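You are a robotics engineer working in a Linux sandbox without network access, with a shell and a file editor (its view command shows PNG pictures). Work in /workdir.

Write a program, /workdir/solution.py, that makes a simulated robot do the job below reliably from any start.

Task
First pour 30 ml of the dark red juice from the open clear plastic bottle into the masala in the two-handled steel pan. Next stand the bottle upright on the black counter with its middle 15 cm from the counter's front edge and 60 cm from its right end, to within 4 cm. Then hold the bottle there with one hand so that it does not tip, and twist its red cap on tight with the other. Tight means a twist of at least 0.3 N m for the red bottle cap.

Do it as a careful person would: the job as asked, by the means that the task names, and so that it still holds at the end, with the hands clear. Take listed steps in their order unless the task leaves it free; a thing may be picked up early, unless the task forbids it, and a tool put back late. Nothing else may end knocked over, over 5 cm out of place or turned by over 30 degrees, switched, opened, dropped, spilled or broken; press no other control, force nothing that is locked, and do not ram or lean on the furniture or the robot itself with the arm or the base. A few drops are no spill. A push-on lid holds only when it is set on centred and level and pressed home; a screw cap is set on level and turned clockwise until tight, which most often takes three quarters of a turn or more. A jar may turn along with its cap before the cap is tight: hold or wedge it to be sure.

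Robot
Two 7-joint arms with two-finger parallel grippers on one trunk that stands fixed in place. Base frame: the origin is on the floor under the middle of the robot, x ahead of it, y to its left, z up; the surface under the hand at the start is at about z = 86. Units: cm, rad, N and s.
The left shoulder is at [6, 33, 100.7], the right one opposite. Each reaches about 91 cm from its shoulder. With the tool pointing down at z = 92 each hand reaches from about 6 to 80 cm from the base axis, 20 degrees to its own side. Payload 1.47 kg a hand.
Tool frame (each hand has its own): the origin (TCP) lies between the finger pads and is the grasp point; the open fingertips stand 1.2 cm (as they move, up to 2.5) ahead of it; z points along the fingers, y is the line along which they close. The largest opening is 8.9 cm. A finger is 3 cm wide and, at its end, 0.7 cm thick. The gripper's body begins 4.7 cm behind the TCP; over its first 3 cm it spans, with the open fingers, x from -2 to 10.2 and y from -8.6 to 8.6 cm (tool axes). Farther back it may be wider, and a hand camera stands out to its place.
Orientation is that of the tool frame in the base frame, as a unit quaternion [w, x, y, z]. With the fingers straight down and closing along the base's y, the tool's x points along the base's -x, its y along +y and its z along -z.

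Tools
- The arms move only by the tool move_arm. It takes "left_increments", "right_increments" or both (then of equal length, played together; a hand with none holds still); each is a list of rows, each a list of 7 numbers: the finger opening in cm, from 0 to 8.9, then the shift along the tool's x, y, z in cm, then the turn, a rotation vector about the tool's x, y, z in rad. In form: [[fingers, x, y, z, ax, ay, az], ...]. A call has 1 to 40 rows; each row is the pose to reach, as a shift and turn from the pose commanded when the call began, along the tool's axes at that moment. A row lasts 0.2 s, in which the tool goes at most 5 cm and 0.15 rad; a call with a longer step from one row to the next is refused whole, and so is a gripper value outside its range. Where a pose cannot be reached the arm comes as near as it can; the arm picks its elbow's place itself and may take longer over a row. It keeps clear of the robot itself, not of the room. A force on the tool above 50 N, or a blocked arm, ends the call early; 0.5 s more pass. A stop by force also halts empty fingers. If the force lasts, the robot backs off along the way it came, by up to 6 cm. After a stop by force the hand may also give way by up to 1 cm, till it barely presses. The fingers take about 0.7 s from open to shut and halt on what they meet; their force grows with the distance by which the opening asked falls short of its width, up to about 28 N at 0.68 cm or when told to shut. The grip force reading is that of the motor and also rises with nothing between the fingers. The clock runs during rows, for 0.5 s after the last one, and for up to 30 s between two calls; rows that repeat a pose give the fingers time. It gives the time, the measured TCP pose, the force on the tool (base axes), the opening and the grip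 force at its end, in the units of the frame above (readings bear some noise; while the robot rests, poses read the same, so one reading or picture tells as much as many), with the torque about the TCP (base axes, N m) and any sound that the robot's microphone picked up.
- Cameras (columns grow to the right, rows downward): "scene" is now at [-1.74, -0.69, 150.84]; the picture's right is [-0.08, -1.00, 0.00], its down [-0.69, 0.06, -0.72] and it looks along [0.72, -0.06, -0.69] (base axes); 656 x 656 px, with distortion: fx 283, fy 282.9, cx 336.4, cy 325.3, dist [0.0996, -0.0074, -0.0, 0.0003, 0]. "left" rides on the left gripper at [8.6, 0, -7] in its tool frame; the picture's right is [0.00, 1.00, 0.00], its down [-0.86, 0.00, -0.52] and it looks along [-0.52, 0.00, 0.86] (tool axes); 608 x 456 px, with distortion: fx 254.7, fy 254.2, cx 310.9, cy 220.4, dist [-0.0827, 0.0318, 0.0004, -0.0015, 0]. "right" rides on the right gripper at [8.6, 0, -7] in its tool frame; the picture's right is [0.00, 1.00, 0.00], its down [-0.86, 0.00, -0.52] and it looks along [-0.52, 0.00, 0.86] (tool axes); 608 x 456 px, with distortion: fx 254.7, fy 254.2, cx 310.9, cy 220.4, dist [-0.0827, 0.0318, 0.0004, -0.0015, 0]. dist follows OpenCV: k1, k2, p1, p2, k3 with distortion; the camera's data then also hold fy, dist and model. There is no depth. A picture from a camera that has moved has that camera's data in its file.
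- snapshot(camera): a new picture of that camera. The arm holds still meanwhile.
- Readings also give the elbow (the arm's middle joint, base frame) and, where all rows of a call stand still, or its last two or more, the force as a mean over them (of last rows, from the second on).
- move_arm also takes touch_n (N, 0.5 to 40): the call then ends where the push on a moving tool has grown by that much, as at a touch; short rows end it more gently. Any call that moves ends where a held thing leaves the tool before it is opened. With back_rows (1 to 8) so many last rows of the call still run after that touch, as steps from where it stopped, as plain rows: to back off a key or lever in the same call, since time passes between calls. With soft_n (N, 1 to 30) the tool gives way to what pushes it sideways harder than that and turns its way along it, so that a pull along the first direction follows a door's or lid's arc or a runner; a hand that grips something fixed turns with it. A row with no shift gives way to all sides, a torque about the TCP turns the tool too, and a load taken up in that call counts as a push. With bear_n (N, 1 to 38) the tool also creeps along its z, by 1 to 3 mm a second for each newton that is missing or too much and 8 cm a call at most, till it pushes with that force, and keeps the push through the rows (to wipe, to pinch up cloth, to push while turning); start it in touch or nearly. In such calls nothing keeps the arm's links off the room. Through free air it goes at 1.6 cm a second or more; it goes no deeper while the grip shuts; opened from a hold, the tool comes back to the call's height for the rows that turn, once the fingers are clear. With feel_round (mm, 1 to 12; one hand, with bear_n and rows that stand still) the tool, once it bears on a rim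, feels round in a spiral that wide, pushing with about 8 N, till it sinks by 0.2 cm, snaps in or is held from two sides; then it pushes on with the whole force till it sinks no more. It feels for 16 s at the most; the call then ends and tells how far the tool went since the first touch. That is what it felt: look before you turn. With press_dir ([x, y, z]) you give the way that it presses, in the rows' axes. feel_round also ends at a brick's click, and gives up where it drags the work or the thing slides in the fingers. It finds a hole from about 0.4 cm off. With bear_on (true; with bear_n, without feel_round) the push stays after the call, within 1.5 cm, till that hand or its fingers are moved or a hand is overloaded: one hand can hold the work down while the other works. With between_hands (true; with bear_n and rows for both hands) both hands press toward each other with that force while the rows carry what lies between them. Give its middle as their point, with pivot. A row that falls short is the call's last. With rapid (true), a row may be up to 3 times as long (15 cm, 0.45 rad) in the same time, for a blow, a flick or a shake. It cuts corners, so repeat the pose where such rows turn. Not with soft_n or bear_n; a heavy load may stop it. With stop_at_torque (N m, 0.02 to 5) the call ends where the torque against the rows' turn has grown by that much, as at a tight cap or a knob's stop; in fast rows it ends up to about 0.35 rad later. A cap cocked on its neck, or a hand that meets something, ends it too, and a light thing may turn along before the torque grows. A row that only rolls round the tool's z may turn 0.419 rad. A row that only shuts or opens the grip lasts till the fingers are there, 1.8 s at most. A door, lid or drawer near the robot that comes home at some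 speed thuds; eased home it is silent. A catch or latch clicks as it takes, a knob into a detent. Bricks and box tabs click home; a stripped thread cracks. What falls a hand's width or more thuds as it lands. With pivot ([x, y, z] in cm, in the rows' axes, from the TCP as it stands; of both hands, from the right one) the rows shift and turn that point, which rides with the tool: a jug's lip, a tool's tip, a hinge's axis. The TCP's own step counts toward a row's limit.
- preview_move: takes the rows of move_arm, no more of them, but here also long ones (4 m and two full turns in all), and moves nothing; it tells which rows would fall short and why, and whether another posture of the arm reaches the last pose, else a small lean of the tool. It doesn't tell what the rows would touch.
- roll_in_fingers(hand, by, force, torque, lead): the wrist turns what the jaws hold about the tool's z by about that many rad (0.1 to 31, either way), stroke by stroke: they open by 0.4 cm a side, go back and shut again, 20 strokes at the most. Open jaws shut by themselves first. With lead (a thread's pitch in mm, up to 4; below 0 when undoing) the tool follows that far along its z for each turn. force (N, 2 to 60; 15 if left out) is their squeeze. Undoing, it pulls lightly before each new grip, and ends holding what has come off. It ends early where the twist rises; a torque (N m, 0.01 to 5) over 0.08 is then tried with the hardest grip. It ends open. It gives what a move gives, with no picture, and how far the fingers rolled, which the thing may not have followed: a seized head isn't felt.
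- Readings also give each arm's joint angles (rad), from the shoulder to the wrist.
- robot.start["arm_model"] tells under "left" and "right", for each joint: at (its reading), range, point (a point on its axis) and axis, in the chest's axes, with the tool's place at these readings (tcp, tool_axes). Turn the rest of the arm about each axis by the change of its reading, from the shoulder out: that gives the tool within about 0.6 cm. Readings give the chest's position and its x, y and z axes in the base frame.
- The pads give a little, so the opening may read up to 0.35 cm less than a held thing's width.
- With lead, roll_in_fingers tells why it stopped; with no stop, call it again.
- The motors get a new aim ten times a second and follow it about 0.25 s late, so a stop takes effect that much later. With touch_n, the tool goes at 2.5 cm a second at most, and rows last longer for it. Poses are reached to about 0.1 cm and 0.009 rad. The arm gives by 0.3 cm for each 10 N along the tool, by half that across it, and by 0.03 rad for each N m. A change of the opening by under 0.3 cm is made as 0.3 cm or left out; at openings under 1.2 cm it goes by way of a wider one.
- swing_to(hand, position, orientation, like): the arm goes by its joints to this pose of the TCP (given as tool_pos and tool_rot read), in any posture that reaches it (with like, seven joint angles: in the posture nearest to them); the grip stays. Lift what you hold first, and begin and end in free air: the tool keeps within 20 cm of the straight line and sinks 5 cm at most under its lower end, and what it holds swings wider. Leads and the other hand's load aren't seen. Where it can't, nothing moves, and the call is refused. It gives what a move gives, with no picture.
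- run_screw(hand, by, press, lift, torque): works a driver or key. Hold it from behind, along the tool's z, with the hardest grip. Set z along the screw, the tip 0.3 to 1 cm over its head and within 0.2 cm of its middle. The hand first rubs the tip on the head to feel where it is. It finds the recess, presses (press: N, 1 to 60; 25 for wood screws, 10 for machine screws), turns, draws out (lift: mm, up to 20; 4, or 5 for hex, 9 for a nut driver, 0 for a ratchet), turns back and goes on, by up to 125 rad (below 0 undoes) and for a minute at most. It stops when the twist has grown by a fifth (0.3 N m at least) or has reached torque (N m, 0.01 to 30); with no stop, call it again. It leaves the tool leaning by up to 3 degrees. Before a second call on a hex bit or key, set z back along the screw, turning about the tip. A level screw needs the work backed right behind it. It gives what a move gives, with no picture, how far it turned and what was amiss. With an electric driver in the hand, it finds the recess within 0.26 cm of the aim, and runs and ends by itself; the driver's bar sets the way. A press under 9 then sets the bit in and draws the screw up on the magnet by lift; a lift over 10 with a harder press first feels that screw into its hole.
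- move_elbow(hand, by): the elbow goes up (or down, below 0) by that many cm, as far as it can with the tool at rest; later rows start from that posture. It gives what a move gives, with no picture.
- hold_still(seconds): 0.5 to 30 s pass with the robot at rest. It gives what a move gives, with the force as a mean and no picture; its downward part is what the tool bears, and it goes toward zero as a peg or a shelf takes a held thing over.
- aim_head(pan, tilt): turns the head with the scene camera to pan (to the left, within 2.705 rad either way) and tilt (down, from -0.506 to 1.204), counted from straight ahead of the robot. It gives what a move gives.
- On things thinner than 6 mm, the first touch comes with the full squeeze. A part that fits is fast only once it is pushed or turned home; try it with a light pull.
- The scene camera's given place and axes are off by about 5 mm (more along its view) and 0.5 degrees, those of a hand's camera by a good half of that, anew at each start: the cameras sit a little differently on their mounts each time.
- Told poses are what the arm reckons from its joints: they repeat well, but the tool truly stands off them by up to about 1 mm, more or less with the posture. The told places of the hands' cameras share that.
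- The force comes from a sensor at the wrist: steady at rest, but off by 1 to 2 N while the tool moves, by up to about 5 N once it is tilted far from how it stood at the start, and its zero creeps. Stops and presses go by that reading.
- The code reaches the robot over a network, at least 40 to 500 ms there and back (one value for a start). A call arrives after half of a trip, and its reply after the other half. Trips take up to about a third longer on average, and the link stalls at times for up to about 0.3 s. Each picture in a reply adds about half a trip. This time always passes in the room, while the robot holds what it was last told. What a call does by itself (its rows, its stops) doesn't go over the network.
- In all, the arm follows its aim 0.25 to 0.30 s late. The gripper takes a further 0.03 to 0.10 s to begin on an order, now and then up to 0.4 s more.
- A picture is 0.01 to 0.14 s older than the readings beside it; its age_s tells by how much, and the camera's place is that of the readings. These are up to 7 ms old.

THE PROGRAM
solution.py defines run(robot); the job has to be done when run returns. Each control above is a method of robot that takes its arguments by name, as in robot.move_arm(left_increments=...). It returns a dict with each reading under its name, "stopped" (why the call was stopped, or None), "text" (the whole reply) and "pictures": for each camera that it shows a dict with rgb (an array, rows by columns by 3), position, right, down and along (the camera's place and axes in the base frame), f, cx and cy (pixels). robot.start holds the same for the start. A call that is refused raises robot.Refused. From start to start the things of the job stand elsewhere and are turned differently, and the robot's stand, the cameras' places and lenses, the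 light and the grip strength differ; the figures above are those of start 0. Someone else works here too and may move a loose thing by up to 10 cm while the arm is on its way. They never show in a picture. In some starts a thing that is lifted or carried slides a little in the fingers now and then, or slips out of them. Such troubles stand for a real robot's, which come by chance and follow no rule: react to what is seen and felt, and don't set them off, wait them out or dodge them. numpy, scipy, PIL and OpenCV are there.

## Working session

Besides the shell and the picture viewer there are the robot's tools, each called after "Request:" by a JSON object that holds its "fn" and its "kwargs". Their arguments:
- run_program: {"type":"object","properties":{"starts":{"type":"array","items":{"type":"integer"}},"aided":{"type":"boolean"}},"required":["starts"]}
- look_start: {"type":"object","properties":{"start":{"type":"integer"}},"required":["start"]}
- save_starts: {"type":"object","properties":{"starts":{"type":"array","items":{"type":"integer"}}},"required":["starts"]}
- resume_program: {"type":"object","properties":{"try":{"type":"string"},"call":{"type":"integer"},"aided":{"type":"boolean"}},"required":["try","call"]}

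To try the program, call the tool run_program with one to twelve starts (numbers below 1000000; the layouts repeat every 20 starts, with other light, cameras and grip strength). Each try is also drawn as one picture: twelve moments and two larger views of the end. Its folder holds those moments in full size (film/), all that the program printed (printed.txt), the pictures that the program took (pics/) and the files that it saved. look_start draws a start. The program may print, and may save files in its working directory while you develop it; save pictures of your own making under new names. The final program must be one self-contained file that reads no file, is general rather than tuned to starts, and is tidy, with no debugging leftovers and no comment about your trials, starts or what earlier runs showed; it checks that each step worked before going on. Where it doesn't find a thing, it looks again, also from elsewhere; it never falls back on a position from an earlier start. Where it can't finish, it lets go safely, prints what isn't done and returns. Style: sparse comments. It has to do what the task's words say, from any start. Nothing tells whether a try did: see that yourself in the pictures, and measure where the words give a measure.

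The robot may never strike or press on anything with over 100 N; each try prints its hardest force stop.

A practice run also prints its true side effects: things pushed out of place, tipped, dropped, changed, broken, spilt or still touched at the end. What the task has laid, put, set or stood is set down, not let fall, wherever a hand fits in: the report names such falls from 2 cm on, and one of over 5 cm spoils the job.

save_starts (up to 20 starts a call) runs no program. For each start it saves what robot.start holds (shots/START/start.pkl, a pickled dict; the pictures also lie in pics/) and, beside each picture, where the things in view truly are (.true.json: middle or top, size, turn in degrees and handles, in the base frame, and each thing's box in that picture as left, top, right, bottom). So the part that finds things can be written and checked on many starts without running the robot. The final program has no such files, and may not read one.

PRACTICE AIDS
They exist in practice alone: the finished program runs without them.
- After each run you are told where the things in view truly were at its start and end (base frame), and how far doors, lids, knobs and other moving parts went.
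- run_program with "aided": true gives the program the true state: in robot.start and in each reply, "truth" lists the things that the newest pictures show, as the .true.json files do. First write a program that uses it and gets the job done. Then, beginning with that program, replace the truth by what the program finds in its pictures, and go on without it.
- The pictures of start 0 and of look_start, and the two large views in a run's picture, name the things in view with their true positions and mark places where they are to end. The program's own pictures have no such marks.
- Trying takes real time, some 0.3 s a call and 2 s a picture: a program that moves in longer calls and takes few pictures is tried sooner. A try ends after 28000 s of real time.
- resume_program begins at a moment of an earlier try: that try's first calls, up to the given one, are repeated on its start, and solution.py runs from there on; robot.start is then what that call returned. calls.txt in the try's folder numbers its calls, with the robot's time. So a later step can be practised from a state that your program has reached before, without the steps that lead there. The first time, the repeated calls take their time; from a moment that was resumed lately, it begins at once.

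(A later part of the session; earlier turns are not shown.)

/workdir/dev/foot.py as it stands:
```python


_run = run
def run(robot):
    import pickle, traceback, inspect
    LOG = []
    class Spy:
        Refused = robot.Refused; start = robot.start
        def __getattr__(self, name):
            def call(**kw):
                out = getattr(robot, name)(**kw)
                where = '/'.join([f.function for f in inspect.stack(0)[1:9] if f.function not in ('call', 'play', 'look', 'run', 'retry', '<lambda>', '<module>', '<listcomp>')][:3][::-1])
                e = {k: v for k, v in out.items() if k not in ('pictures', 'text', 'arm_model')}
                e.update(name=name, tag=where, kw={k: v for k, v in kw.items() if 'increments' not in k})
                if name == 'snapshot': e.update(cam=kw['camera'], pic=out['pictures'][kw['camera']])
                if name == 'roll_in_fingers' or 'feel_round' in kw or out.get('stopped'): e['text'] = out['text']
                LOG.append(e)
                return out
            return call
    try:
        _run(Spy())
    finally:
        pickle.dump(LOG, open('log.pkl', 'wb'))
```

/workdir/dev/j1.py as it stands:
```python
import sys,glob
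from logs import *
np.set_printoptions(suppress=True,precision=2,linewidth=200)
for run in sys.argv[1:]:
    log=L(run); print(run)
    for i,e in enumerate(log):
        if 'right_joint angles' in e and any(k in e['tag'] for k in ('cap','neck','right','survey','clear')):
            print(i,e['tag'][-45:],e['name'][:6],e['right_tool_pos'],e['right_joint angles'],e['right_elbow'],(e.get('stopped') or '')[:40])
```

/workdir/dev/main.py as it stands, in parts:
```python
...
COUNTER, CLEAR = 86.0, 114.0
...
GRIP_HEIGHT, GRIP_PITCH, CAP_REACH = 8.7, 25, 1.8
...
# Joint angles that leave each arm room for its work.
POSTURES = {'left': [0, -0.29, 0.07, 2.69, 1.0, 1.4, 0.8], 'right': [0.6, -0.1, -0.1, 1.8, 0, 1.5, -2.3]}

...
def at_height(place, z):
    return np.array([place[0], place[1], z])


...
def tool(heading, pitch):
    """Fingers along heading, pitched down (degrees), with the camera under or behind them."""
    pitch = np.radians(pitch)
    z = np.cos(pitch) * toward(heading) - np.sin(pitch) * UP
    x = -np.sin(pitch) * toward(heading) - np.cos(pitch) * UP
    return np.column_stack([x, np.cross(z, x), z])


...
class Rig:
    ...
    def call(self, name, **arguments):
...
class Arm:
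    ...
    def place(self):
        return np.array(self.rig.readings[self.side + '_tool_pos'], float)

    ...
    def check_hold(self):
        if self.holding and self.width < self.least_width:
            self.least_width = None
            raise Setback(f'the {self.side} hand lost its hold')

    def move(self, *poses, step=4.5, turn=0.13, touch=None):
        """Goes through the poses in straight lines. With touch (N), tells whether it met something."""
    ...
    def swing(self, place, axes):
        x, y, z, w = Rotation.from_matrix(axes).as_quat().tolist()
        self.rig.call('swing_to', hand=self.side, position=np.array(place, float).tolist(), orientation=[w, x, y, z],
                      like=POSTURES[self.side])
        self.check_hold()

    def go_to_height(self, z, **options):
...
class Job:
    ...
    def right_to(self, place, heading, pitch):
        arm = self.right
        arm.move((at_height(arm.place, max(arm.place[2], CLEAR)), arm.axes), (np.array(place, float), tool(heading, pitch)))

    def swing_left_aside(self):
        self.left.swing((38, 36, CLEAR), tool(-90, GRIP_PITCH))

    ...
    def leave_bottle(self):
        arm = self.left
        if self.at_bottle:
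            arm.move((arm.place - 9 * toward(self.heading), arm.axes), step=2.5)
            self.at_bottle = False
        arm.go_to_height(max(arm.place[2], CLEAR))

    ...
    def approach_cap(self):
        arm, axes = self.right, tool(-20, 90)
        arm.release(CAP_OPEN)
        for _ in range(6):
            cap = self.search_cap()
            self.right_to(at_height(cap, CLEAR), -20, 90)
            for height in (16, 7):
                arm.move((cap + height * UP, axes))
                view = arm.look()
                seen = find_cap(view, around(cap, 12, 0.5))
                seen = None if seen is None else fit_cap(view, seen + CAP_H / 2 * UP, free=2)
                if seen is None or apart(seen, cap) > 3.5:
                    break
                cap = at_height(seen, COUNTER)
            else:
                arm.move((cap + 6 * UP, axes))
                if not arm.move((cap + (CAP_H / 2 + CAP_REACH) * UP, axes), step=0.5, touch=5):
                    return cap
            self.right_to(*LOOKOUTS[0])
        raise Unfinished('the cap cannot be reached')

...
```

```bash
cd /workdir/dev; python j1.py 018_start1818 | tail -18; python j1.py 018_start2424 018_start1414 | grep -E "start|ready|roll|neck|clear_r"
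```

```text
83 take_cap/approach_cap/move move_a [47.99, -11.6, 92.0] [1.484, 0.105, -1.035, 2.117, 0.108, 0.97, -2.405] [10.99, -27.71, 129.6] 
84 take_cap/approach_cap/move move_a [48.05, -11.65, 88.66] [1.433, 0.185, -0.993, 2.157, 0.199, 0.89, -2.47] [11.49, -25.4, 129.0] 
85 take_cap/grip/release move_a [48.04, -11.64, 88.68] [1.435, 0.185, -0.995, 2.159, 0.199, 0.89, -2.463] [11.51, -25.5, 129.0] 
86 stand_and_close/take_cap/release move_a [48.04, -11.64, 88.68] [1.435, 0.185, -0.995, 2.159, 0.199, 0.89, -2.463] [11.51, -25.5, 129.0] 
87 stand_and_close/take_cap/move move_a [48.04, -11.6, 88.77] [1.691, 0.339, -1.288, 2.143, 0.405, 0.941, -1.056] [9.7, -21.4, 127.81] 
88 take_cap/grip/release move_a [48.05, -11.6, 88.77] [1.691, 0.339, -1.288, 2.143, 0.405, 0.941, -1.056] [9.7, -21.4, 127.9] 
90 take_cap/go_to_height/move move_a [48.1, -11.72, 90.24] [1.717, 0.311, -1.323, 2.119, 0.368, 0.983, -1.033] [9.61, -22.2, 128.22] 
91 hold_cap_ready/go_to_height/move move_a [48.03, -11.65, 110.0] [2.032, 0.202, -1.707, 1.67, 0.204, 1.506, -0.92] [8.28, -25.98, 129.49] 
92 stand_and_close/hold_cap_ready/move move_a [48.53, -17.14, 111.98] [2.307, 0.162, -2.059, 1.679, 0.143, 1.539, -2.466] [7.9, -28.19, 130.0] 
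93 put_cap_down/right_to/move move_a [48.07, -13.18, 113.9] [2.309, 0.028, -1.888, 1.555, 0.023, 1.602, -2.37] [10.19, -30.2, 130.0] 
94 put_cap_down/go_to_height/move move_a [48.12, -13.09, 92.15] [2.423, -0.108, -1.953, 2.126, -0.126, 0.984, -2.255] [13.1, -32.71, 129.6] 
95 put_cap_down/go_to_height/move move_a [48.14, -13.08, 89.57] [2.454, -0.192, -1.974, 2.157, -0.225, 0.927, -2.18] [14.89, -34.09, 129.11] stopped in row 9 (right hand): the force
96 clear_right/put_cap_down/release move_a [48.14, -13.07, 89.57] [2.454, -0.192, -1.974, 2.157, -0.227, 0.927, -2.18] [14.89, -34.09, 129.11] 
97 put_cap_down/right_to/move move_a [41.96, -31.99, 119.99] [1.944, -0.63, -1.211, 1.297, -0.456, 2.269, -2.536] [16.3, -45.89, 125.5] 
98 hands_clear/clear_right/release move_a [41.96, -31.98, 119.99] [1.944, -0.63, -1.211, 1.297, -0.456, 2.269, -2.536] [16.3, -45.89, 125.5] 
99 clear_right/right_to/move move_a [41.95, -32.04, 114.04] [1.096, -0.564, -0.728, 1.888, -0.365, 1.689, -0.986] [3.49, -45.6, 127.61] 
100 clear_right/right_to/move move_a [41.97, -31.98, 119.9] [1.918, -0.604, -1.22, 1.309, -0.442, 2.251, -2.567] [15.8, -45.59, 125.9] 
101 clear_left/leave_bottle/move move_a [41.96, -32.0, 119.89] [1.918, -0.602, -1.22, 1.309, -0.44, 2.251, -2.566] [15.81, -45.49, 125.9] 
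018_start2424
67 hold_cap_ready/go_to_height/move move_a [47.94, -22.35, 109.83] [1.372, -0.288, -0.96, 1.819, -0.232, 1.496, -0.773] [9.1, -39.2, 129.6] 
68 stand_and_close/hold_cap_ready/move move_a [49.2, -27.77, 112.11] [1.686, -0.555, -1.145, 1.712, -0.51, 1.672, -2.15] [12.29, -45.9, 126.8] 
69 stand_and_close/hold_cap_ready/swing swing_ [49.11, -27.77, 111.92] [0.443, -0.14, -0.293, 1.749, -0.04, 1.527, -2.548] [7.52, -34.0, 130.41] 
83 stand_and_close/find_neck/move move_a [49.25, -7.79, 109.06] [0.62, 0.08, -0.098, 1.593, 0.009, 1.468, -2.967] [12.5, -28.99, 129.49] 
85 stand_and_close/find_neck/move move_a [49.01, -7.45, 108.91] [0.625, 0.08, -0.094, 1.597, 0.009, 1.464, -2.957] [12.41, -29.0, 129.5] 
87 stand_and_close/find_neck/move move_a [49.13, -7.51, 109.03] [0.642, 0.082, -0.113, 1.592, 0.007, 1.468, -1.395] [12.41, -28.92, 129.52] 
97 stand_and_close/_twist_once/twist_cap roll_i [48.88, -7.22, 103.62] [0.538, 0.066, 0.0, 1.765, 0.005, 1.304, 0.7] [12.2, -29.3, 129.61] the twist at the wrist rose to the torqu
99 stand_and_close/undo_cap roll_i [48.85, -7.19, 104.61] [0.367, 0.07, 0.185, 1.733, -0.017, 1.337, -2.615] [12.39, -29.5, 129.6] it has come off its thread and is still 
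102 hold_cap_ready/go_to_height/move move_a [48.89, -7.23, 109.95] [0.367, 0.084, 0.188, 1.564, -0.019, 1.494, -2.615] [12.7, -29.4, 129.5] 
103 stand_and_close/hold_cap_ready/move move_a [49.15, -27.84, 112.1] [0.148, -0.129, -0.026, 1.738, -0.005, 1.536, -2.583] [7.41, -32.91, 130.4] 
104 stand_and_close/hold_cap_ready/swing swing_ [49.14, -27.79, 111.98] [0.38, -0.134, -0.236, 1.744, -0.035, 1.534, -2.559] [7.51, -33.69, 130.41] 
120 stand_and_close/find_neck/move move_a [49.28, -7.9, 109.05] [0.56, 0.082, -0.038, 1.59, 0.005, 1.471, -2.969] [12.6, -29.1, 129.51] 
122 stand_and_close/find_neck/move move_a [49.06, -7.62, 108.9] [0.564, 0.079, -0.035, 1.597, 0.005, 1.468, -2.96] [12.5, -29.12, 129.5] 
124 stand_and_close/find_neck/move move_a [49.08, -7.52, 109.01] [0.586, 0.08, -0.056, 1.593, 0.005, 1.466, -1.395] [12.5, -29.12, 129.5] 
134 stand_and_close/_twist_once/twist_cap roll_i [48.96, -7.45, 103.5] [0.499, 0.079, 0.037, 1.751, 0.002, 1.321, 0.74] [12.52, -29.18, 129.5] the twist at the wrist rose to the torqu
136 hands_clear/clear_right/release move_a [48.96, -7.45, 103.51] [0.499, 0.079, 0.037, 1.751, 0.002, 1.321, 0.74] [12.52, -29.18, 129.5] 
137 clear_right/right_to/move move_a [48.93, -7.38, 114.01] [0.415, 0.122, 0.136, 1.396, -0.019, 1.63, -0.852] [13.7, -28.8, 129.09] 
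138 clear_right/right_to/move move_a [41.85, -32.0, 119.97] [-1.148, 0.724, 2.005, 1.297, -0.524, 2.307, -2.449] [17.62, -47.2, 124.09] 
018_start1414
68 hold_cap_ready/go_to_height/move move_a [38.31, -22.48, 109.98] [1.337, -0.667, -0.693, 2.072, -0.403, 1.616, -0.476] [5.8, -48.31, 126.19] 
69 stand_and_close/hold_cap_ready/move move_a [39.27, -27.53, 111.99] [1.662, -0.969, -0.791, 1.977, -0.67, 1.883, -1.805] [11.72, -54.6, 120.39] 
70 stand_and_close/hold_cap_ready/swing swing_ [39.28, -27.58, 111.93] [0.353, -0.464, -0.14, 2.042, -0.063, 1.559, -2.478] [-1.73, -36.6, 129.17] 
84 stand_and_close/find_neck/move move_a [39.17, -7.74, 109.01] [0.623, -0.206, 0.023, 1.908, 0.007, 1.44, -2.845] [5.18, -33.4, 130.49] 
86 stand_and_close/find_neck/move move_a [39.27, -8.01, 108.98] [0.473, -0.213, 0.15, 1.913, 0.031, 1.438, -1.302] [4.6, -32.82, 130.39] 
95 stand_and_close/_twist_once/twist_cap roll_i [39.14, -7.93, 103.57] [-0.159, -0.284, 0.71, 2.059, 0.194, 1.314, 0.639] [2.2, -28.9, 129.9] the twist at the wrist rose to the torqu
97 stand_and_close/undo_cap roll_i [39.18, -7.95, 104.53] [0.372, -0.213, 0.25, 2.032, 0.049, 1.326, -2.726] [4.38, -32.19, 130.4] it has come off its thread and is still 
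100 hold_cap_ready/go_to_height/move move_a [39.18, -7.94, 109.95] [0.372, -0.204, 0.244, 1.869, 0.045, 1.482, -2.723] [4.59, -32.22, 130.4] 
101 stand_and_close/hold_cap_ready/move move_a [39.3, -27.56, 112.07] [0.162, -0.456, -0.002, 2.037, 0.003, 1.56, -2.548] [-2.09, -34.31, 129.29] 
102 stand_and_close/hold_cap_ready/swing swing_ [39.22, -27.64, 111.99] [0.335, -0.466, -0.129, 2.042, -0.056, 1.56, -2.487] [-1.8, -36.39, 129.19] 
118 stand_and_close/find_neck/move move_a [39.07, -7.62, 108.91] [0.606, -0.211, 0.042, 1.915, 0.01, 1.433, -2.847] [5.09, -33.41, 130.39] 
120 stand_and_close/find_neck/move move_a [39.22, -8.08, 109.03] [0.6, -0.206, 0.038, 1.904, 0.007, 1.45, -2.854] [5.22, -33.31, 130.5] 
122 stand_and_close/find_neck/move move_a [39.31, -7.98, 109.05] [0.457, -0.216, 0.164, 1.915, 0.033, 1.435, -1.306] [4.49, -32.79, 130.4] 
131 stand_and_close/_twist_once/twist_cap roll_i [39.12, -7.94, 103.53] [-0.161, -0.3, 0.712, 2.072, 0.199, 1.299, 0.653] [1.81, -28.8, 129.88] the twist at the wrist rose to the torqu
133 hands_clear/clear_right/release move_a [39.12, -7.94, 103.53] [-0.161, -0.3, 0.712, 2.072, 0.199, 1.299, 0.653] [1.81, -28.8, 129.88] 
134 clear_right/right_to/move move_a [39.12, -7.91, 113.97] [0.049, -0.216, 0.511, 1.74, 0.105, 1.59, -0.836] [4.09, -30.5, 130.3] 
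135 clear_right/right_to/move move_a [42.11, -31.95, 120.08] [2.065, -0.773, -1.119, 1.26, -0.571, 2.354, -2.402] [19.1, -47.28, 123.28] 
```

```bash
cd /workdir/dev; cat > e10.py <<'E'

def run(robot):
    job = Job(robot); arm = job.right
    print(job.rig.readings['right_joint angles'], arm.place)
    p0, R = arm.place, tool(-25, 90)
    def sw(p, like, R=R):
        x, y, z, w = Rotation.from_matrix(R).as_quat().tolist()
        try:
            r = job.rig.call('swing_to', hand='right', position=list(map(float, p)), orientation=[w, x, y, z], like=like)
            print('ok', np.round(p), like, r['right_joint angles'], r['right_elbow'], r['time'])
            return True
        except Unfinished as e:
            print('no', np.round(p), like, e)
    for p in (p0, p0 + [0, -5, 0], p0 + [0, -10, 0], p0 + [-5, -14, 5]):
        for like in ([0.6, -0.1, -0.1, 1.8, 0, 1.5, -2.3], [0.6, 0.0, -0.3, 1.7, 0, 1.5, -2.45], [0.0, 0.0, 0.2, 1.7, 0, 1.5, -2.45], [1.0, 0.0, -0.7, 1.7, 0, 1.5, -2.45]):
            if sw(p, like):
                return
E
cat main.py e10.py > ../solution.py; sed -n 92,95p ../runs/018_start1818/calls.txt
```

```text
92 150.6 s move_arm
93 153.7 s move_arm
94 155.6 s move_arm
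95 158.0 s move_arm
```

Request:
{"fn": "resume_program", "kwargs": {"try": "018_start1818", "call": 93}}

```text
start 1818: the program ran to its end; ended at 156 s after 16 calls; force stops 0; side effects: kokum bottle/cap is still touched; picture: runs/019_start1818/film.png
truly, at the start (base frame, cm): clear bottle middle [48.6, 17.8, 94.1], turned 127.0 degrees; kadai pan middle [77.4, 26.0, 90.8], turned -90.0 degrees; granite counter top [48.0, 25.0, 86.0], turned -90.0 degrees; red bottle cap middle [48.0, -12.0, 86.9], turned -90.0 degrees; garam masala cup middle [68.5, -0.8, 88.5], turned -90.0 degrees; cumin cup middle [66.3, 5.1, 88.5], turned -90.0 degrees; spice box lid middle [67.6, -20.1, 87.4], turned -90.0 degrees
truly, at the end (base frame, cm): clear bottle middle [47.7, 17.1, 94.1], turned 125.0 degrees; kadai pan middle [77.4, 26.0, 90.8], turned -90.0 degrees; granite counter top [48.0, 25.0, 86.0], turned -90.0 degrees; red bottle cap middle [48.6, -17.1, 109.3], turned 1.0 degrees; cumin cup middle [66.3, 5.0, 88.5], turned -90.0 degrees; mustard cup middle [70.2, 9.9, 88.5], turned -90.0 degrees; garam masala cup middle [68.5, -0.8, 88.5], turned -90.0 degrees; chilli cup middle [72.4, 4.1, 88.5], turned -90.0 degrees; round spice box middle [72.4, 4.1, 89.0], turned -90.0 degrees; coriander cup middle [76.3, 8.9, 88.5], turned -90.0 degrees; spice box lid middle [67.6, -20.1, 87.4], turned -90.0 degrees; black pepper cup middle [74.6, -1.7, 88.4], turned -90.0 degrees; turmeric cup middle [78.5, 3.1, 88.5], turned -90.0 degrees; spice spoon middle [78.7, 1.9, 90.7], turned -110.0 degrees; cucumber middle [66.6, -38.7, 87.7], turned -83.0 degrees; blue work mat middle [83.4, 31.7, 86.1], turned -90.0 degrees
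[2.307, 0.162, -2.059, 1.679, 0.143, 1.539, -2.466] [ 48.53 -17.15 111.99]
no [ 49. -17. 112.] [0.6, -0.1, -0.1, 1.8, 0, 1.5, -2.3] swing_to was refused: it found no way there; nothing moved
no [ 49. -17. 112.] [0.6, 0.0, -0.3, 1.7, 0, 1.5, -2.45] swing_to was refused: it found no way there; nothing moved
no [ 49. -17. 112.] [0.0, 0.0, 0.2, 1.7, 0, 1.5, -2.45] swing_to was refused: it found no way there; nothing moved
no [ 49. -17. 112.] [1.0, 0.0, -0.7, 1.7, 0, 1.5, -2.45] swing_to was refused: it found no way there; nothing moved
no [ 49. -22. 112.] [0.6, -0.1, -0.1, 1.8, 0, 1.5, -2.3] swing_to was refused: it found no way there; nothing moved
no [ 49. -22. 112.] [0.6, 0.0, -0.3, 1.7, 0, 1.5, -2.45] swing_to was refused: it found no way there; nothing moved
no [ 49. -22. 112.] [0.0, 0.0, 0.2, 1.7, 0, 1.5, -2.45] swing_to was refused: it found no way there; nothing moved
no [ 49. -22. 112.] [1.0, 0.0, -0.7, 1.7, 0, 1.5, -2.45] swing_to was refused: it found no way there; nothing moved
no [ 49. -27. 112.] [0.6, -0.1, -0.1, 1.8, 0, 1.5, -2.3] swing_to was refused: it found no way there; nothing moved
no [ 49. -27. 112.] [0.6, 0.0, -0.3, 1.7, 0, 1.5, -2.45] swing_to was refused: it found no way there; nothing moved
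no [ 49. -27. 112.] [0.0, 0.0, 0.2, 1.7, 0, 1.5, -2.45] swing_to was refused: it found no way there; nothing moved
no [ 49. -27. 112.] [1.0, 0.0, -0.7, 1.7, 0, 1.5, -2.45] swing_to was refused: it found no way there; nothing moved
no [ 44. -31. 117.] [0.6, -0.1, -0.1, 1.8, 0, 1.5, -2.3] swing_to was refused: it found no way there; nothing moved
no [ 44. -31. 117.] [0.6, 0.0, -0.3, 1.7, 0, 1.5, -2.45] swing_to was refused: it found no way there; nothing moved
no [ 44. -31. 117.] [0.0, 0.0, 0.2, 1.7, 0, 1.5, -2.45] swing_to was refused: it found no way there; nothing moved
no [ 44. -31. 117.] [1.0, 0.0, -0.7, 1.7, 0, 1.5, -2.45] swing_to was refused: it found no way there; nothing moved
```

```bash
cd /workdir/dev; cat > e10.py <<'E'

def run(robot):
    job = Job(robot); arm = job.right; arm.opening = 0
    print(job.rig.readings['right_joint angles'], arm.place, job.rig.readings['left_joint angles'], job.left.place, job.rig.readings['left_elbow'])
    p0, R = arm.place, tool(-25, 90)
    def sw(p, like, R=R):
        x, y, z, w = Rotation.from_matrix(R).as_quat().tolist()
        try:
            r = job.rig.call('swing_to', hand='right', position=list(map(float, p)), orientation=[w, x, y, z], **({'like': like} if like else {}))
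            print('ok', np.round(p), like, r['right_joint angles'], r['right_elbow'], r['time'])
            return True
        except Unfinished as e:
            print('no', np.round(p), like, e)
    L = [0.6, -0.1, -0.1, 1.8, 0, 1.5, -2.3]
    for dy in (-3, -6, -10, -15):
        arm.move((p0 + [0, dy, 0], R)); print(job.rig.readings['right_joint angles'], job.rig.readings['right_elbow'])
        if sw(arm.place, L): break
    arm.move((p0, R)); print(job.rig.readings['right_joint angles'], job.rig.readings['right_elbow'])
    sw(arm.place, L)
    arm.move((p0 + [0, 8, 0], R)); print(job.rig.readings['right_joint angles'], job.rig.readings['right_elbow'])
    sw(arm.place, L)
E
cat main.py e10.py > ../solution.py
```

```text
(no output)
```

Request:
{"fn": "resume_program", "kwargs": {"try": "018_start1818", "call": 93}}

```text
start 1818: the program ran to its end; ended at 161 s after 12 calls; force stops 0; side effects: kokum bottle/cap is still touched; picture: runs/020_start1818/film.png
truly, at the start (base frame, cm): clear bottle middle [48.6, 17.8, 94.1], turned 127.0 degrees; kadai pan middle [77.4, 26.0, 90.8], turned -90.0 degrees; granite counter top [48.0, 25.0, 86.0], turned -90.0 degrees; red bottle cap middle [48.0, -12.0, 86.9], turned -90.0 degrees; garam masala cup middle [68.5, -0.8, 88.5], turned -90.0 degrees; cumin cup middle [66.3, 5.1, 88.5], turned -90.0 degrees; spice box lid middle [67.6, -20.1, 87.4], turned -90.0 degrees
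truly, at the end (base frame, cm): clear bottle middle [47.7, 17.1, 94.1], turned 125.0 degrees; kadai pan middle [77.4, 26.0, 90.8], turned -90.0 degrees; granite counter top [48.0, 25.0, 86.0], turned -90.0 degrees; red bottle cap middle [48.6, -9.1, 109.3], turned 1.0 degrees; cumin cup middle [66.3, 5.0, 88.5], turned -90.0 degrees; mustard cup middle [70.2, 9.9, 88.5], turned -90.0 degrees; garam masala cup middle [68.5, -0.8, 88.5], turned -90.0 degrees; chilli cup middle [72.4, 4.1, 88.5], turned -90.0 degrees; round spice box middle [72.4, 4.1, 89.0], turned -90.0 degrees; coriander cup middle [76.3, 8.9, 88.5], turned -90.0 degrees; spice box lid middle [67.6, -20.1, 87.4], turned -90.0 degrees; black pepper cup middle [74.6, -1.7, 88.4], turned -90.0 degrees; turmeric cup middle [78.5, 3.1, 88.5], turned -90.0 degrees; spice spoon middle [78.7, 1.9, 90.7], turned -110.0 degrees; blue work mat middle [83.4, 31.7, 86.1], turned -90.0 degrees; large fish steak middle [83.9, 37.5, 87.2]
[2.307, 0.162, -2.059, 1.679, 0.143, 1.539, -2.466] [ 48.53 -17.15 111.99] [-0.005, -0.136, -0.023, 2.559, 1.501, 1.038, 0.806] [47.76 16.74 94.7 ] [7.21, 33.13, 130.39]
[2.33, 0.197, -2.159, 1.707, 0.159, 1.545, -2.545] [7.21, -27.9, 130.0]
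no [ 49. -20. 112.] [0.6, -0.1, -0.1, 1.8, 0, 1.5, -2.3] swing_to was refused: it found no way there; nothing moved
[2.304, 0.234, -2.217, 1.74, 0.187, 1.543, -2.637] [6.61, -27.4, 129.9]
no [ 49. -23. 112.] [0.6, -0.1, -0.1, 1.8, 0, 1.5, -2.3] swing_to was refused: it found no way there; nothing moved
[2.262, 0.255, -2.274, 1.765, 0.195, 1.545, -2.737] [6.5, -27.29, 129.89]
no [ 49. -27. 112.] [0.6, -0.1, -0.1, 1.8, 0, 1.5, -2.3] swing_to was refused: it found no way there; nothing moved
[2.258, 0.244, -2.367, 1.777, 0.166, 1.541, -2.833] [6.61, -28.02, 129.99]
no [ 49. -32. 112.] [0.6, -0.1, -0.1, 1.8, 0, 1.5, -2.3] swing_to was refused: it found no way there; nothing moved
[2.302, 0.162, -2.054, 1.676, 0.143, 1.541, -2.464] [7.89, -28.2, 129.99]
no [ 49. -17. 112.] [0.6, -0.1, -0.1, 1.8, 0, 1.5, -2.3] swing_to was refused: it found no way there; nothing moved
[2.498, -0.154, -1.874, 1.539, -0.147, 1.559, -2.08] [13.82, -32.59, 129.41]
no [ 49.  -9. 112.] [0.6, -0.1, -0.1, 1.8, 0, 1.5, -2.3] swing_to was refused: it found no way there; nothing moved
```

```bash
cd /workdir/dev; python - <<'E'
s=open('e10.py').read()
s=s[:s.index('    L = [')]+'''    L = [0.6, -0.1, -0.1, 1.8, 0, 1.5, -2.3]
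    q = job.rig.readings['right_joint angles']
    sw(p0 + [0, -2, 0], q)
    sw(p0, None)
    for j1 in (1.8, 1.3, 0.8, 0.3):
        sw(p0, [j1, 0.0, 0.25 - j1, 1.7, 0, 1.5, -2.45])
    job.heading = -70; job.at_bottle = True; job.leave_bottle()
    print('left away')
    sw(p0, L)
    try:
        job.swing_left_aside(); print('left swung')
    except Unfinished as e: print(e)
    sw(p0, L)
'''
open('e10.py','w').write(s)
E
cat main.py e10.py > ../solution.py
```

```text
(no output)
```

Request:
{"fn": "resume_program", "kwargs": {"try": "018_start1818", "call": 93}}

```text
start 1818: the program ran to its end; ended at 161 s after 11 calls; force stops 0; side effects: kokum bottle/cap is still touched; picture: runs/021_start1818/film.png
truly, at the start (base frame, cm): clear bottle middle [48.6, 17.8, 94.1], turned 127.0 degrees; kadai pan middle [77.4, 26.0, 90.8], turned -90.0 degrees; granite counter top [48.0, 25.0, 86.0], turned -90.0 degrees; red bottle cap middle [48.0, -12.0, 86.9], turned -90.0 degrees; garam masala cup middle [68.5, -0.8, 88.5], turned -90.0 degrees; cumin cup middle [66.3, 5.1, 88.5], turned -90.0 degrees; spice box lid middle [67.6, -20.1, 87.4], turned -90.0 degrees
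truly, at the end (base frame, cm): clear bottle middle [47.7, 17.1, 94.1], turned 125.0 degrees; kadai pan middle [77.4, 26.0, 90.8], turned -90.0 degrees; granite counter top [48.0, 25.0, 86.0], turned -90.0 degrees; red bottle cap middle [48.6, -17.2, 110.2], turned 1.0 degrees; spice box lid middle [67.6, -20.1, 87.4], turned -90.0 degrees; garam masala cup middle [68.5, -0.8, 88.5], turned -90.0 degrees; cumin cup middle [66.3, 5.0, 88.5], turned -90.0 degrees; cucumber middle [66.6, -38.7, 87.7], turned -83.0 degrees; black pepper cup middle [74.6, -1.7, 88.4], turned -90.0 degrees; chilli cup middle [72.4, 4.1, 88.5], turned -90.0 degrees; round spice box middle [72.4, 4.1, 89.0], turned -90.0 degrees; spice spoon middle [78.7, 1.9, 90.7], turned -110.0 degrees; mustard cup middle [70.2, 9.9, 88.5], turned -90.0 degrees; turmeric cup middle [78.5, 3.1, 88.5], turned -90.0 degrees; yellow bottle cap middle [92.3, -17.0, 105.7], turned -15.0 degrees; coriander cup middle [76.3, 8.9, 88.5], turned -90.0 degrees
[2.309, 0.162, -2.059, 1.679, 0.143, 1.539, -2.466] [ 48.53 -17.15 111.99] [-0.005, -0.136, -0.023, 2.559, 1.501, 1.038, 0.806] [47.76 16.74 94.7 ] [7.21, 33.13, 130.39]
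ok [ 49. -19. 112.] [2.309, 0.162, -2.059, 1.679, 0.143, 1.539, -2.466] [2.238, 0.218, -2.066, 1.7, 0.192, 1.546, -2.548] [7.21, -27.1, 129.8] 154.6
ok [ 49. -17. 112.] None [2.161, 0.22, -1.962, 1.676, 0.204, 1.55, -2.515] [7.59, -26.59, 129.7] 155.6
no [ 49. -17. 112.] [1.8, 0.0, -1.55, 1.7, 0, 1.5, -2.45] swing_to was refused: it found no way there; nothing moved
no [ 49. -17. 112.] [1.3, 0.0, -1.05, 1.7, 0, 1.5, -2.45] swing_to was refused: it found no way there; nothing moved
no [ 49. -17. 112.] [0.8, 0.0, -0.55, 1.7, 0, 1.5, -2.45] swing_to was refused: it found no way there; nothing moved
no [ 49. -17. 112.] [0.3, 0.0, -0.04999999999999999, 1.7, 0, 1.5, -2.45] swing_to was refused: it found no way there; nothing moved
left away
no [ 49. -17. 112.] [0.6, -0.1, -0.1, 1.8, 0, 1.5, -2.3] swing_to was refused: it found no way there; nothing moved
left swung
no [ 49. -17. 112.] [0.6, -0.1, -0.1, 1.8, 0, 1.5, -2.3] swing_to was refused: it found no way there; nothing moved
```

```bash
cd /workdir/dev; python - <<'E'
s=open('main.py').read()
def rep(a,b):
    global s
    assert s.count(a)==1,(s.count(a),a)
    s=s.replace(a,b)
rep('''        x, y, z, w = Rotation.from_matrix(axes).as_quat().tolist()
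        self.rig.call('swing_to', hand=self.side, position=np.array(place, float).tolist(), orientation=[w, x, y, z],
                      like=POSTURES[self.side])
        self.check_hold()
''','''        """Takes the pose in the arm's working posture, or else in any."""
        x, y, z, w = Rotation.from_matrix(axes).as_quat().tolist()
        try:
            self.rig.call('swing_to', hand=self.side, position=place.tolist(), orientation=[w, x, y, z],
                          like=POSTURES[self.side])
        except Unfinished:
            self.move((place, axes))
        self.check_hold()
''')
rep('self.left.swing((38, 36, CLEAR), tool(-90, GRIP_PITCH))','self.left.swing(np.array([38, 36, CLEAR]), tool(-90, GRIP_PITCH))')
rep('''            self.right_to(at_height(cap, CLEAR), -20, 90)
            for height''','''            self.right_to(at_height(cap, CLEAR), -20, 90)
            arm.swing(arm.place, axes)
            for height''')
rep("'right': [0.6, -0.1, -0.1, 1.8, 0, 1.5, -2.3]","'right': [0.4, -0.1, 0, 1.8, 0, 1.5, -2.3]")
open('main.py','w').write(s)
E
cat main.py foot.py > ../solution.py
```

```text
(no output)
```

Request:
{"fn": "run_program", "kwargs": {"starts": [1818,2222,2518,2601,2607,2612]}}

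```text
start 1818: the program ran to its end; ended at 753 s after 398 calls; force stops 0; side effects: kokum bottle/cap tipped; picture: runs/022_start1818/film.png
truly, at the start (base frame, cm): clear bottle middle [48.6, 17.8, 94.1], turned 127.0 degrees; kadai pan middle [77.4, 26.0, 90.8], turned -90.0 degrees; granite counter top [48.0, 25.0, 86.0], turned -90.0 degrees; red bottle cap middle [48.0, -12.0, 86.9], turned -90.0 degrees; garam masala cup middle [68.5, -0.8, 88.5], turned -90.0 degrees; cumin cup middle [66.3, 5.1, 88.5], turned -90.0 degrees; spice box lid middle [67.6, -20.1, 87.4], turned -90.0 degrees
truly, at the end (base frame, cm): clear bottle middle [48.2, 3.5, 94.1], turned 126.0 degrees; kadai pan middle [77.4, 26.0, 90.8], turned -90.0 degrees; granite counter top [48.0, 25.0, 86.0], turned -90.0 degrees; cumin cup middle [66.3, 5.0, 88.5], turned -90.0 degrees; mustard cup middle [70.2, 9.9, 88.5], turned -90.0 degrees; garam masala cup middle [68.5, -0.8, 88.5], turned -90.0 degrees; red bottle cap middle [57.9, -10.0, 86.9], turned -123.0 degrees; chilli cup middle [72.4, 4.1, 88.5], turned -90.0 degrees; round spice box middle [72.4, 4.1, 89.0], turned -90.0 degrees; coriander cup middle [76.3, 8.9, 88.5], turned -90.0 degrees; cucumber middle [66.6, -38.7, 87.7], turned -83.0 degrees; black pepper cup middle [74.6, -1.7, 88.4], turned -90.0 degrees; spice spoon middle [78.7, 1.9, 90.7], turned -110.0 degrees; turmeric cup middle [78.5, 3.1, 88.5], turned -90.0 degrees; spice box lid middle [68.1, -20.8, 87.4], turned -82.0 degrees
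27.7 ml poured.
32.1 ml poured.
Once more, as the right hand lost its hold.
Once more, as the cap did not go over the neck.
Once more, as the cap did not go over the neck.
Once more, as the cap did not go over the neck.
Stopped, as the cap did not go over the neck. Not done: screw the cap on.

start 2222: the program ran to its end; ended at 195 s after 106 calls; force stops 0; side effects: none; picture: runs/022_start2222/film.png
truly, at the start (base frame, cm): clear bottle middle [37.6, 4.4, 94.1], turned 154.0 degrees; kadai pan middle [77.4, 21.0, 90.8], turned -90.0 degrees; granite counter top [48.0, 20.0, 86.0], turned -90.0 degrees; red bottle cap middle [48.0, -17.0, 86.9], turned -90.0 degrees
truly, at the end (base frame, cm): clear bottle middle [48.7, -2.5, 94.1], turned 154.0 degrees; kadai pan middle [77.4, 21.0, 90.8], turned -90.0 degrees; granite counter top [48.0, 20.0, 86.0], turned -90.0 degrees; red bottle cap middle [48.7, -2.5, 101.8], turned -45.0 degrees; cumin cup middle [66.3, 0.1, 88.5], turned -90.0 degrees; mustard cup middle [70.2, 4.9, 88.5], turned -90.0 degrees; garam masala cup middle [68.5, -5.8, 88.5], turned -90.0 degrees; chilli cup middle [72.4, -0.9, 88.5], turned -90.0 degrees; round spice box middle [72.4, -0.9, 89.0], turned -90.0 degrees; coriander cup middle [76.3, 3.9, 88.5], turned -90.0 degrees; black pepper cup middle [74.6, -6.7, 88.4], turned -90.0 degrees; spice spoon middle [78.7, -3.1, 90.7], turned -110.0 degrees; spice box lid middle [67.6, -25.1, 87.4], turned -90.0 degrees; cucumber middle [66.6, -43.7, 87.7], turned -83.0 degrees; turmeric cup middle [78.5, -1.9, 88.5], turned -90.0 degrees
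30.6 ml poured.

start 2518: the program ran to its end; ended at 281 s after 152 calls; force stops 0; side effects: none; picture: runs/022_start2518/film.png
truly, at the start (base frame, cm): clear bottle middle [48.6, 17.8, 94.1], turned 127.0 degrees; kadai pan middle [77.4, 26.0, 90.8], turned -90.0 degrees; granite counter top [48.0, 25.0, 86.0], turned -90.0 degrees; red bottle cap middle [48.0, -12.0, 86.9], turned -90.0 degrees; cumin cup middle [66.3, 5.0, 88.5], turned -90.0 degrees; garam masala cup middle [68.5, -0.8, 88.5], turned -90.0 degrees; spice box lid middle [67.6, -20.1, 87.4], turned -90.0 degrees
truly, at the end (base frame, cm): clear bottle middle [48.3, 1.4, 94.1], turned 124.0 degrees; kadai pan middle [77.4, 26.0, 90.8], turned -90.0 degrees; granite counter top [48.0, 25.0, 86.0], turned -90.0 degrees; red bottle cap middle [48.3, 1.4, 101.8], turned -45.0 degrees; cumin cup middle [66.3, 5.0, 88.5], turned -90.0 degrees; mustard cup middle [70.2, 9.9, 88.5], turned -90.0 degrees; garam masala cup middle [68.5, -0.8, 88.5], turned -90.0 degrees; chilli cup middle [72.4, 4.1, 88.5], turned -90.0 degrees; round spice box middle [72.4, 4.1, 89.0], turned -90.0 degrees; coriander cup middle [76.3, 8.9, 88.5], turned -90.0 degrees; cucumber middle [66.6, -38.7, 87.7], turned -83.0 degrees; black pepper cup middle [74.6, -1.8, 88.4], turned -90.0 degrees; spice spoon middle [78.7, 1.9, 90.7], turned -110.0 degrees; turmeric cup middle [78.5, 3.1, 88.5], turned -90.0 degrees; spice box lid middle [67.6, -20.1, 87.4], turned -90.0 degrees
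26.9 ml poured.
27.5 ml poured.
33.7 ml poured.

start 2601: the program ran to its end; ended at 178 s after 106 calls; force stops 0; side effects: none; picture: runs/022_start2601/film.png
truly, at the start (base frame, cm): clear bottle middle [44.1, 11.9, 94.1], turned -38.0 degrees; kadai pan middle [72.4, 26.0, 90.8], turned -90.0 degrees; granite counter top [43.0, 25.0, 86.0], turned -90.0 degrees; red bottle cap middle [43.0, -12.0, 86.9], turned -90.0 degrees
truly, at the end (base frame, cm): clear bottle middle [44.5, 1.9, 94.1], turned -36.0 degrees; kadai pan middle [72.4, 26.0, 90.8], turned -90.0 degrees; granite counter top [43.0, 25.0, 86.0], turned -90.0 degrees; red bottle cap middle [44.5, 1.9, 101.8], turned -44.0 degrees; cumin cup middle [61.3, 5.1, 88.5], turned -90.0 degrees; mustard cup middle [65.2, 9.9, 88.5], turned -90.0 degrees; garam masala cup middle [63.5, -0.8, 88.5], turned -90.0 degrees; chilli cup middle [67.4, 4.1, 88.5], turned -90.0 degrees; round spice box middle [67.4, 4.1, 89.0], turned -90.0 degrees; cucumber middle [61.6, -38.7, 87.7], turned -83.0 degrees; coriander cup middle [71.3, 8.9, 88.5], turned -90.0 degrees; spice box lid middle [62.6, -20.1, 87.4], turned -90.0 degrees; black pepper cup middle [69.6, -1.7, 88.4], turned -90.0 degrees; spice spoon middle [73.7, 1.9, 90.7], turned -110.0 degrees; turmeric cup middle [73.5, 3.1, 88.5], turned -90.0 degrees
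28.9 ml poured.

start 2607: the program ran to its end; ended at 205 s after 107 calls; force stops 0; side effects: none; picture: runs/022_start2607/film.png
truly, at the start (base frame, cm): clear bottle middle [43.2, 11.5, 94.1], turned -127.0 degrees; kadai pan middle [72.4, 26.0, 90.8], turned -90.0 degrees; granite counter top [43.0, 25.0, 86.0], turned -90.0 degrees; red bottle cap middle [43.0, -12.0, 86.9], turned -90.0 degrees; cumin cup middle [61.3, 5.1, 88.5], turned -90.0 degrees; garam masala cup middle [63.5, -0.8, 88.5], turned -90.0 degrees; spice box lid middle [62.6, -20.1, 87.4], turned -90.0 degrees; mustard cup middle [65.2, 9.9, 88.5], turned -90.0 degrees
truly, at the end (base frame, cm): clear bottle middle [43.8, 2.7, 94.1], turned -122.0 degrees; kadai pan middle [72.4, 26.0, 90.8], turned -90.0 degrees; granite counter top [43.0, 25.0, 86.0], turned -90.0 degrees; red bottle cap middle [43.8, 2.7, 101.8], turned -45.0 degrees; cumin cup middle [61.3, 5.1, 88.5], turned -90.0 degrees; mustard cup middle [65.2, 9.9, 88.5], turned -90.0 degrees; garam masala cup middle [63.5, -0.8, 88.5], turned -90.0 degrees; chilli cup middle [67.4, 4.1, 88.5], turned -90.0 degrees; round spice box middle [67.4, 4.1, 89.0], turned -90.0 degrees; cucumber middle [61.6, -38.7, 87.7], turned -83.0 degrees; coriander cup middle [71.3, 8.9, 88.5], turned -90.0 degrees; spice box lid middle [62.6, -20.1, 87.4], turned -90.0 degrees; black pepper cup middle [69.6, -1.7, 88.4], turned -90.0 degrees; spice spoon middle [73.7, 1.9, 90.7], turned -110.0 degrees; turmeric cup middle [73.5, 3.1, 88.5], turned -90.0 degrees
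29.3 ml poured.

start 2612: the program ran to its end; ended at 182 s after 107 calls; force stops 0; side effects: none; picture: runs/022_start2612/film.png
truly, at the start (base frame, cm): clear bottle middle [38.3, 14.6, 94.1], turned -149.0 degrees; kadai pan middle [77.4, 21.0, 90.8], turned -90.0 degrees; granite counter top [48.0, 20.0, 86.0], turned -90.0 degrees; red bottle cap middle [48.0, -17.0, 86.9], turned -90.0 degrees; cumin cup middle [66.3, 0.0, 88.5], turned -90.0 degrees; garam masala cup middle [68.5, -5.8, 88.5], turned -90.0 degrees
truly, at the end (base frame, cm): clear bottle middle [48.8, -2.8, 94.1], turned -146.0 degrees; kadai pan middle [77.4, 21.0, 90.8], turned -90.0 degrees; granite counter top [48.0, 20.0, 86.0], turned -90.0 degrees; red bottle cap middle [48.8, -2.8, 101.8], turned -42.0 degrees; cumin cup middle [66.3, 0.0, 88.5], turned -90.0 degrees; mustard cup middle [70.2, 4.9, 88.5], turned -90.0 degrees; garam masala cup middle [68.5, -5.8, 88.5], turned -90.0 degrees; chilli cup middle [72.4, -0.9, 88.5], turned -90.0 degrees; round spice box middle [72.4, -0.9, 89.0], turned -90.0 degrees; coriander cup middle [76.3, 3.9, 88.5], turned -90.0 degrees; black pepper cup middle [74.6, -6.8, 88.4], turned -90.0 degrees; spice spoon middle [78.7, -3.1, 90.7], turned -110.0 degrees; spice box lid middle [67.6, -25.1, 87.4], turned -90.0 degrees; cucumber middle [66.6, -43.7, 87.7], turned -83.0 degrees; turmeric cup middle [78.5, -1.9, 88.5], turned -90.0 degrees
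29.3 ml poured.
```

```bash
cd /workdir/dev; python - <<'E'
from logs import *
for run in ('022_start1818','018_start1818','017_start1818'):
  log=L(run); print(run); n=0
  for i,e in enumerate(log):
    if 'right_joint angles' in e and any(k in e['tag'] for k in ('take_cap','ready','approach_cap')):
        n+=1
        if n>5 and n<(20 if '022' in run else 16): print(i,e['time'],e['tag'][-40:],e['right_tool_pos'],e['right_gripper_width'],e['right_gripper_force'],e['right_joint angles'][:3],(e.get('stopped') or '')[:100], e.get('sound',''))
E
```

```text
022_start1818
85 142.5 take_cap/approach_cap/move [48.04, -11.63, 91.99] 6.48 0.0 [1.145, 0.068, -0.686]  
86 144.6 take_cap/approach_cap/move [48.14, -11.6, 88.72] 6.48 0.1 [1.122, 0.14, -0.668]  
87 146.6 take_cap/grip/release [48.12, -11.59, 88.69] 3.92 19.5 [1.124, 0.14, -0.668]  
88 147.8 stand_and_close/take_cap/release [48.12, -11.59, 88.69] 5.57 0.0 [1.124, 0.14, -0.668]  
89 151.1 stand_and_close/take_cap/move [48.11, -11.57, 88.66] 5.57 0.1 [1.335, 0.169, -0.89]  
90 152.8 take_cap/grip/release [48.12, -11.56, 88.67] 3.92 24.6 [1.335, 0.169, -0.888]  
92 154.1 take_cap/go_to_height/move [48.12, -11.59, 90.18] 3.92 24.6 [1.342, 0.134, -0.895]  
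93 155.7 hold_cap_ready/go_to_height/move [48.04, -11.65, 110.05] 3.92 25.0 [1.318, -0.024, -0.833]  
94 157.8 stand_and_close/hold_cap_ready/move [48.36, -14.79, 111.13] 0.0 20.0 [1.419, -0.093, -0.96] stopped in row 7 (right hand): the held thing left the tool; the commanded pose is now the measured  
95 159.2 take_cap/approach_cap/release [48.36, -14.79, 111.12] 6.53 0.2 [1.419, -0.091, -0.96]  
97 161.5 approach_cap/right_to/move [56.93, -10.51, 113.99] 6.53 0.0 [0.963, 0.464, -0.859]  
98 163.5 take_cap/approach_cap/swing [56.93, -10.51, 113.94] 6.53 0.0 [0.346, 0.361, 0.101]  
99 164.7 take_cap/approach_cap/move [56.9, -10.53, 102.16] 6.53 0.2 [0.323, 0.276, 0.112]  
101 166.2 take_cap/approach_cap/move [57.44, -11.1, 92.91] 6.53 0.1 [0.305, 0.328, 0.112]  
018_start1818
84 140.0 take_cap/approach_cap/move [48.05, -11.65, 88.66] 6.48 0.0 [1.433, 0.185, -0.993]  
85 142.0 take_cap/grip/release [48.04, -11.64, 88.68] 3.92 19.4 [1.435, 0.185, -0.995]  
86 143.2 stand_and_close/take_cap/release [48.04, -11.64, 88.68] 5.57 0.0 [1.435, 0.185, -0.995]  
87 146.5 stand_and_close/take_cap/move [48.04, -11.6, 88.77] 5.57 0.1 [1.691, 0.339, -1.288]  
88 147.7 take_cap/grip/release [48.05, -11.6, 88.77] 3.92 25.1 [1.691, 0.339, -1.288]  
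90 149.0 take_cap/go_to_height/move [48.1, -11.72, 90.24] 3.92 24.6 [1.717, 0.311, -1.323]  
91 150.6 hold_cap_ready/go_to_height/move [48.03, -11.65, 110.0] 3.92 24.5 [2.032, 0.202, -1.707]  
92 153.7 stand_and_close/hold_cap_ready/move [48.53, -17.14, 111.98] 3.92 24.3 [2.307, 0.162, -2.059]  
017_start1818
62 95.3 take_cap/approach_cap/move [48.07, -11.67, 88.67] 6.48 0.1 [1.449, 0.197, -1.012]  
63 96.8 take_cap/grip/release [48.04, -11.62, 88.68] 3.92 20.2 [1.449, 0.195, -1.011]  
64 98.1 stand_and_close/take_cap/release [48.04, -11.62, 88.68] 5.57 0.1 [1.449, 0.195, -1.011]  
65 101.3 stand_and_close/take_cap/move [48.02, -11.59, 88.72] 5.57 0.1 [1.703, 0.342, -1.3]  
66 102.6 take_cap/grip/release [48.0, -11.58, 88.7] 3.92 24.8 [1.703, 0.342, -1.3]  
68 103.9 take_cap/go_to_height/move [48.01, -11.54, 90.19] 3.92 25.1 [1.758, 0.33, -1.361]  
69 105.5 take_cap/go_to_height/move [48.11, -11.58, 110.0] 3.92 24.5 [2.026, 0.225, -1.714]  
70 108.6 stand_and_close/take_cap/move [48.66, -17.07, 112.05] 3.92 24.9 [2.311, 0.148, -2.054]  
```

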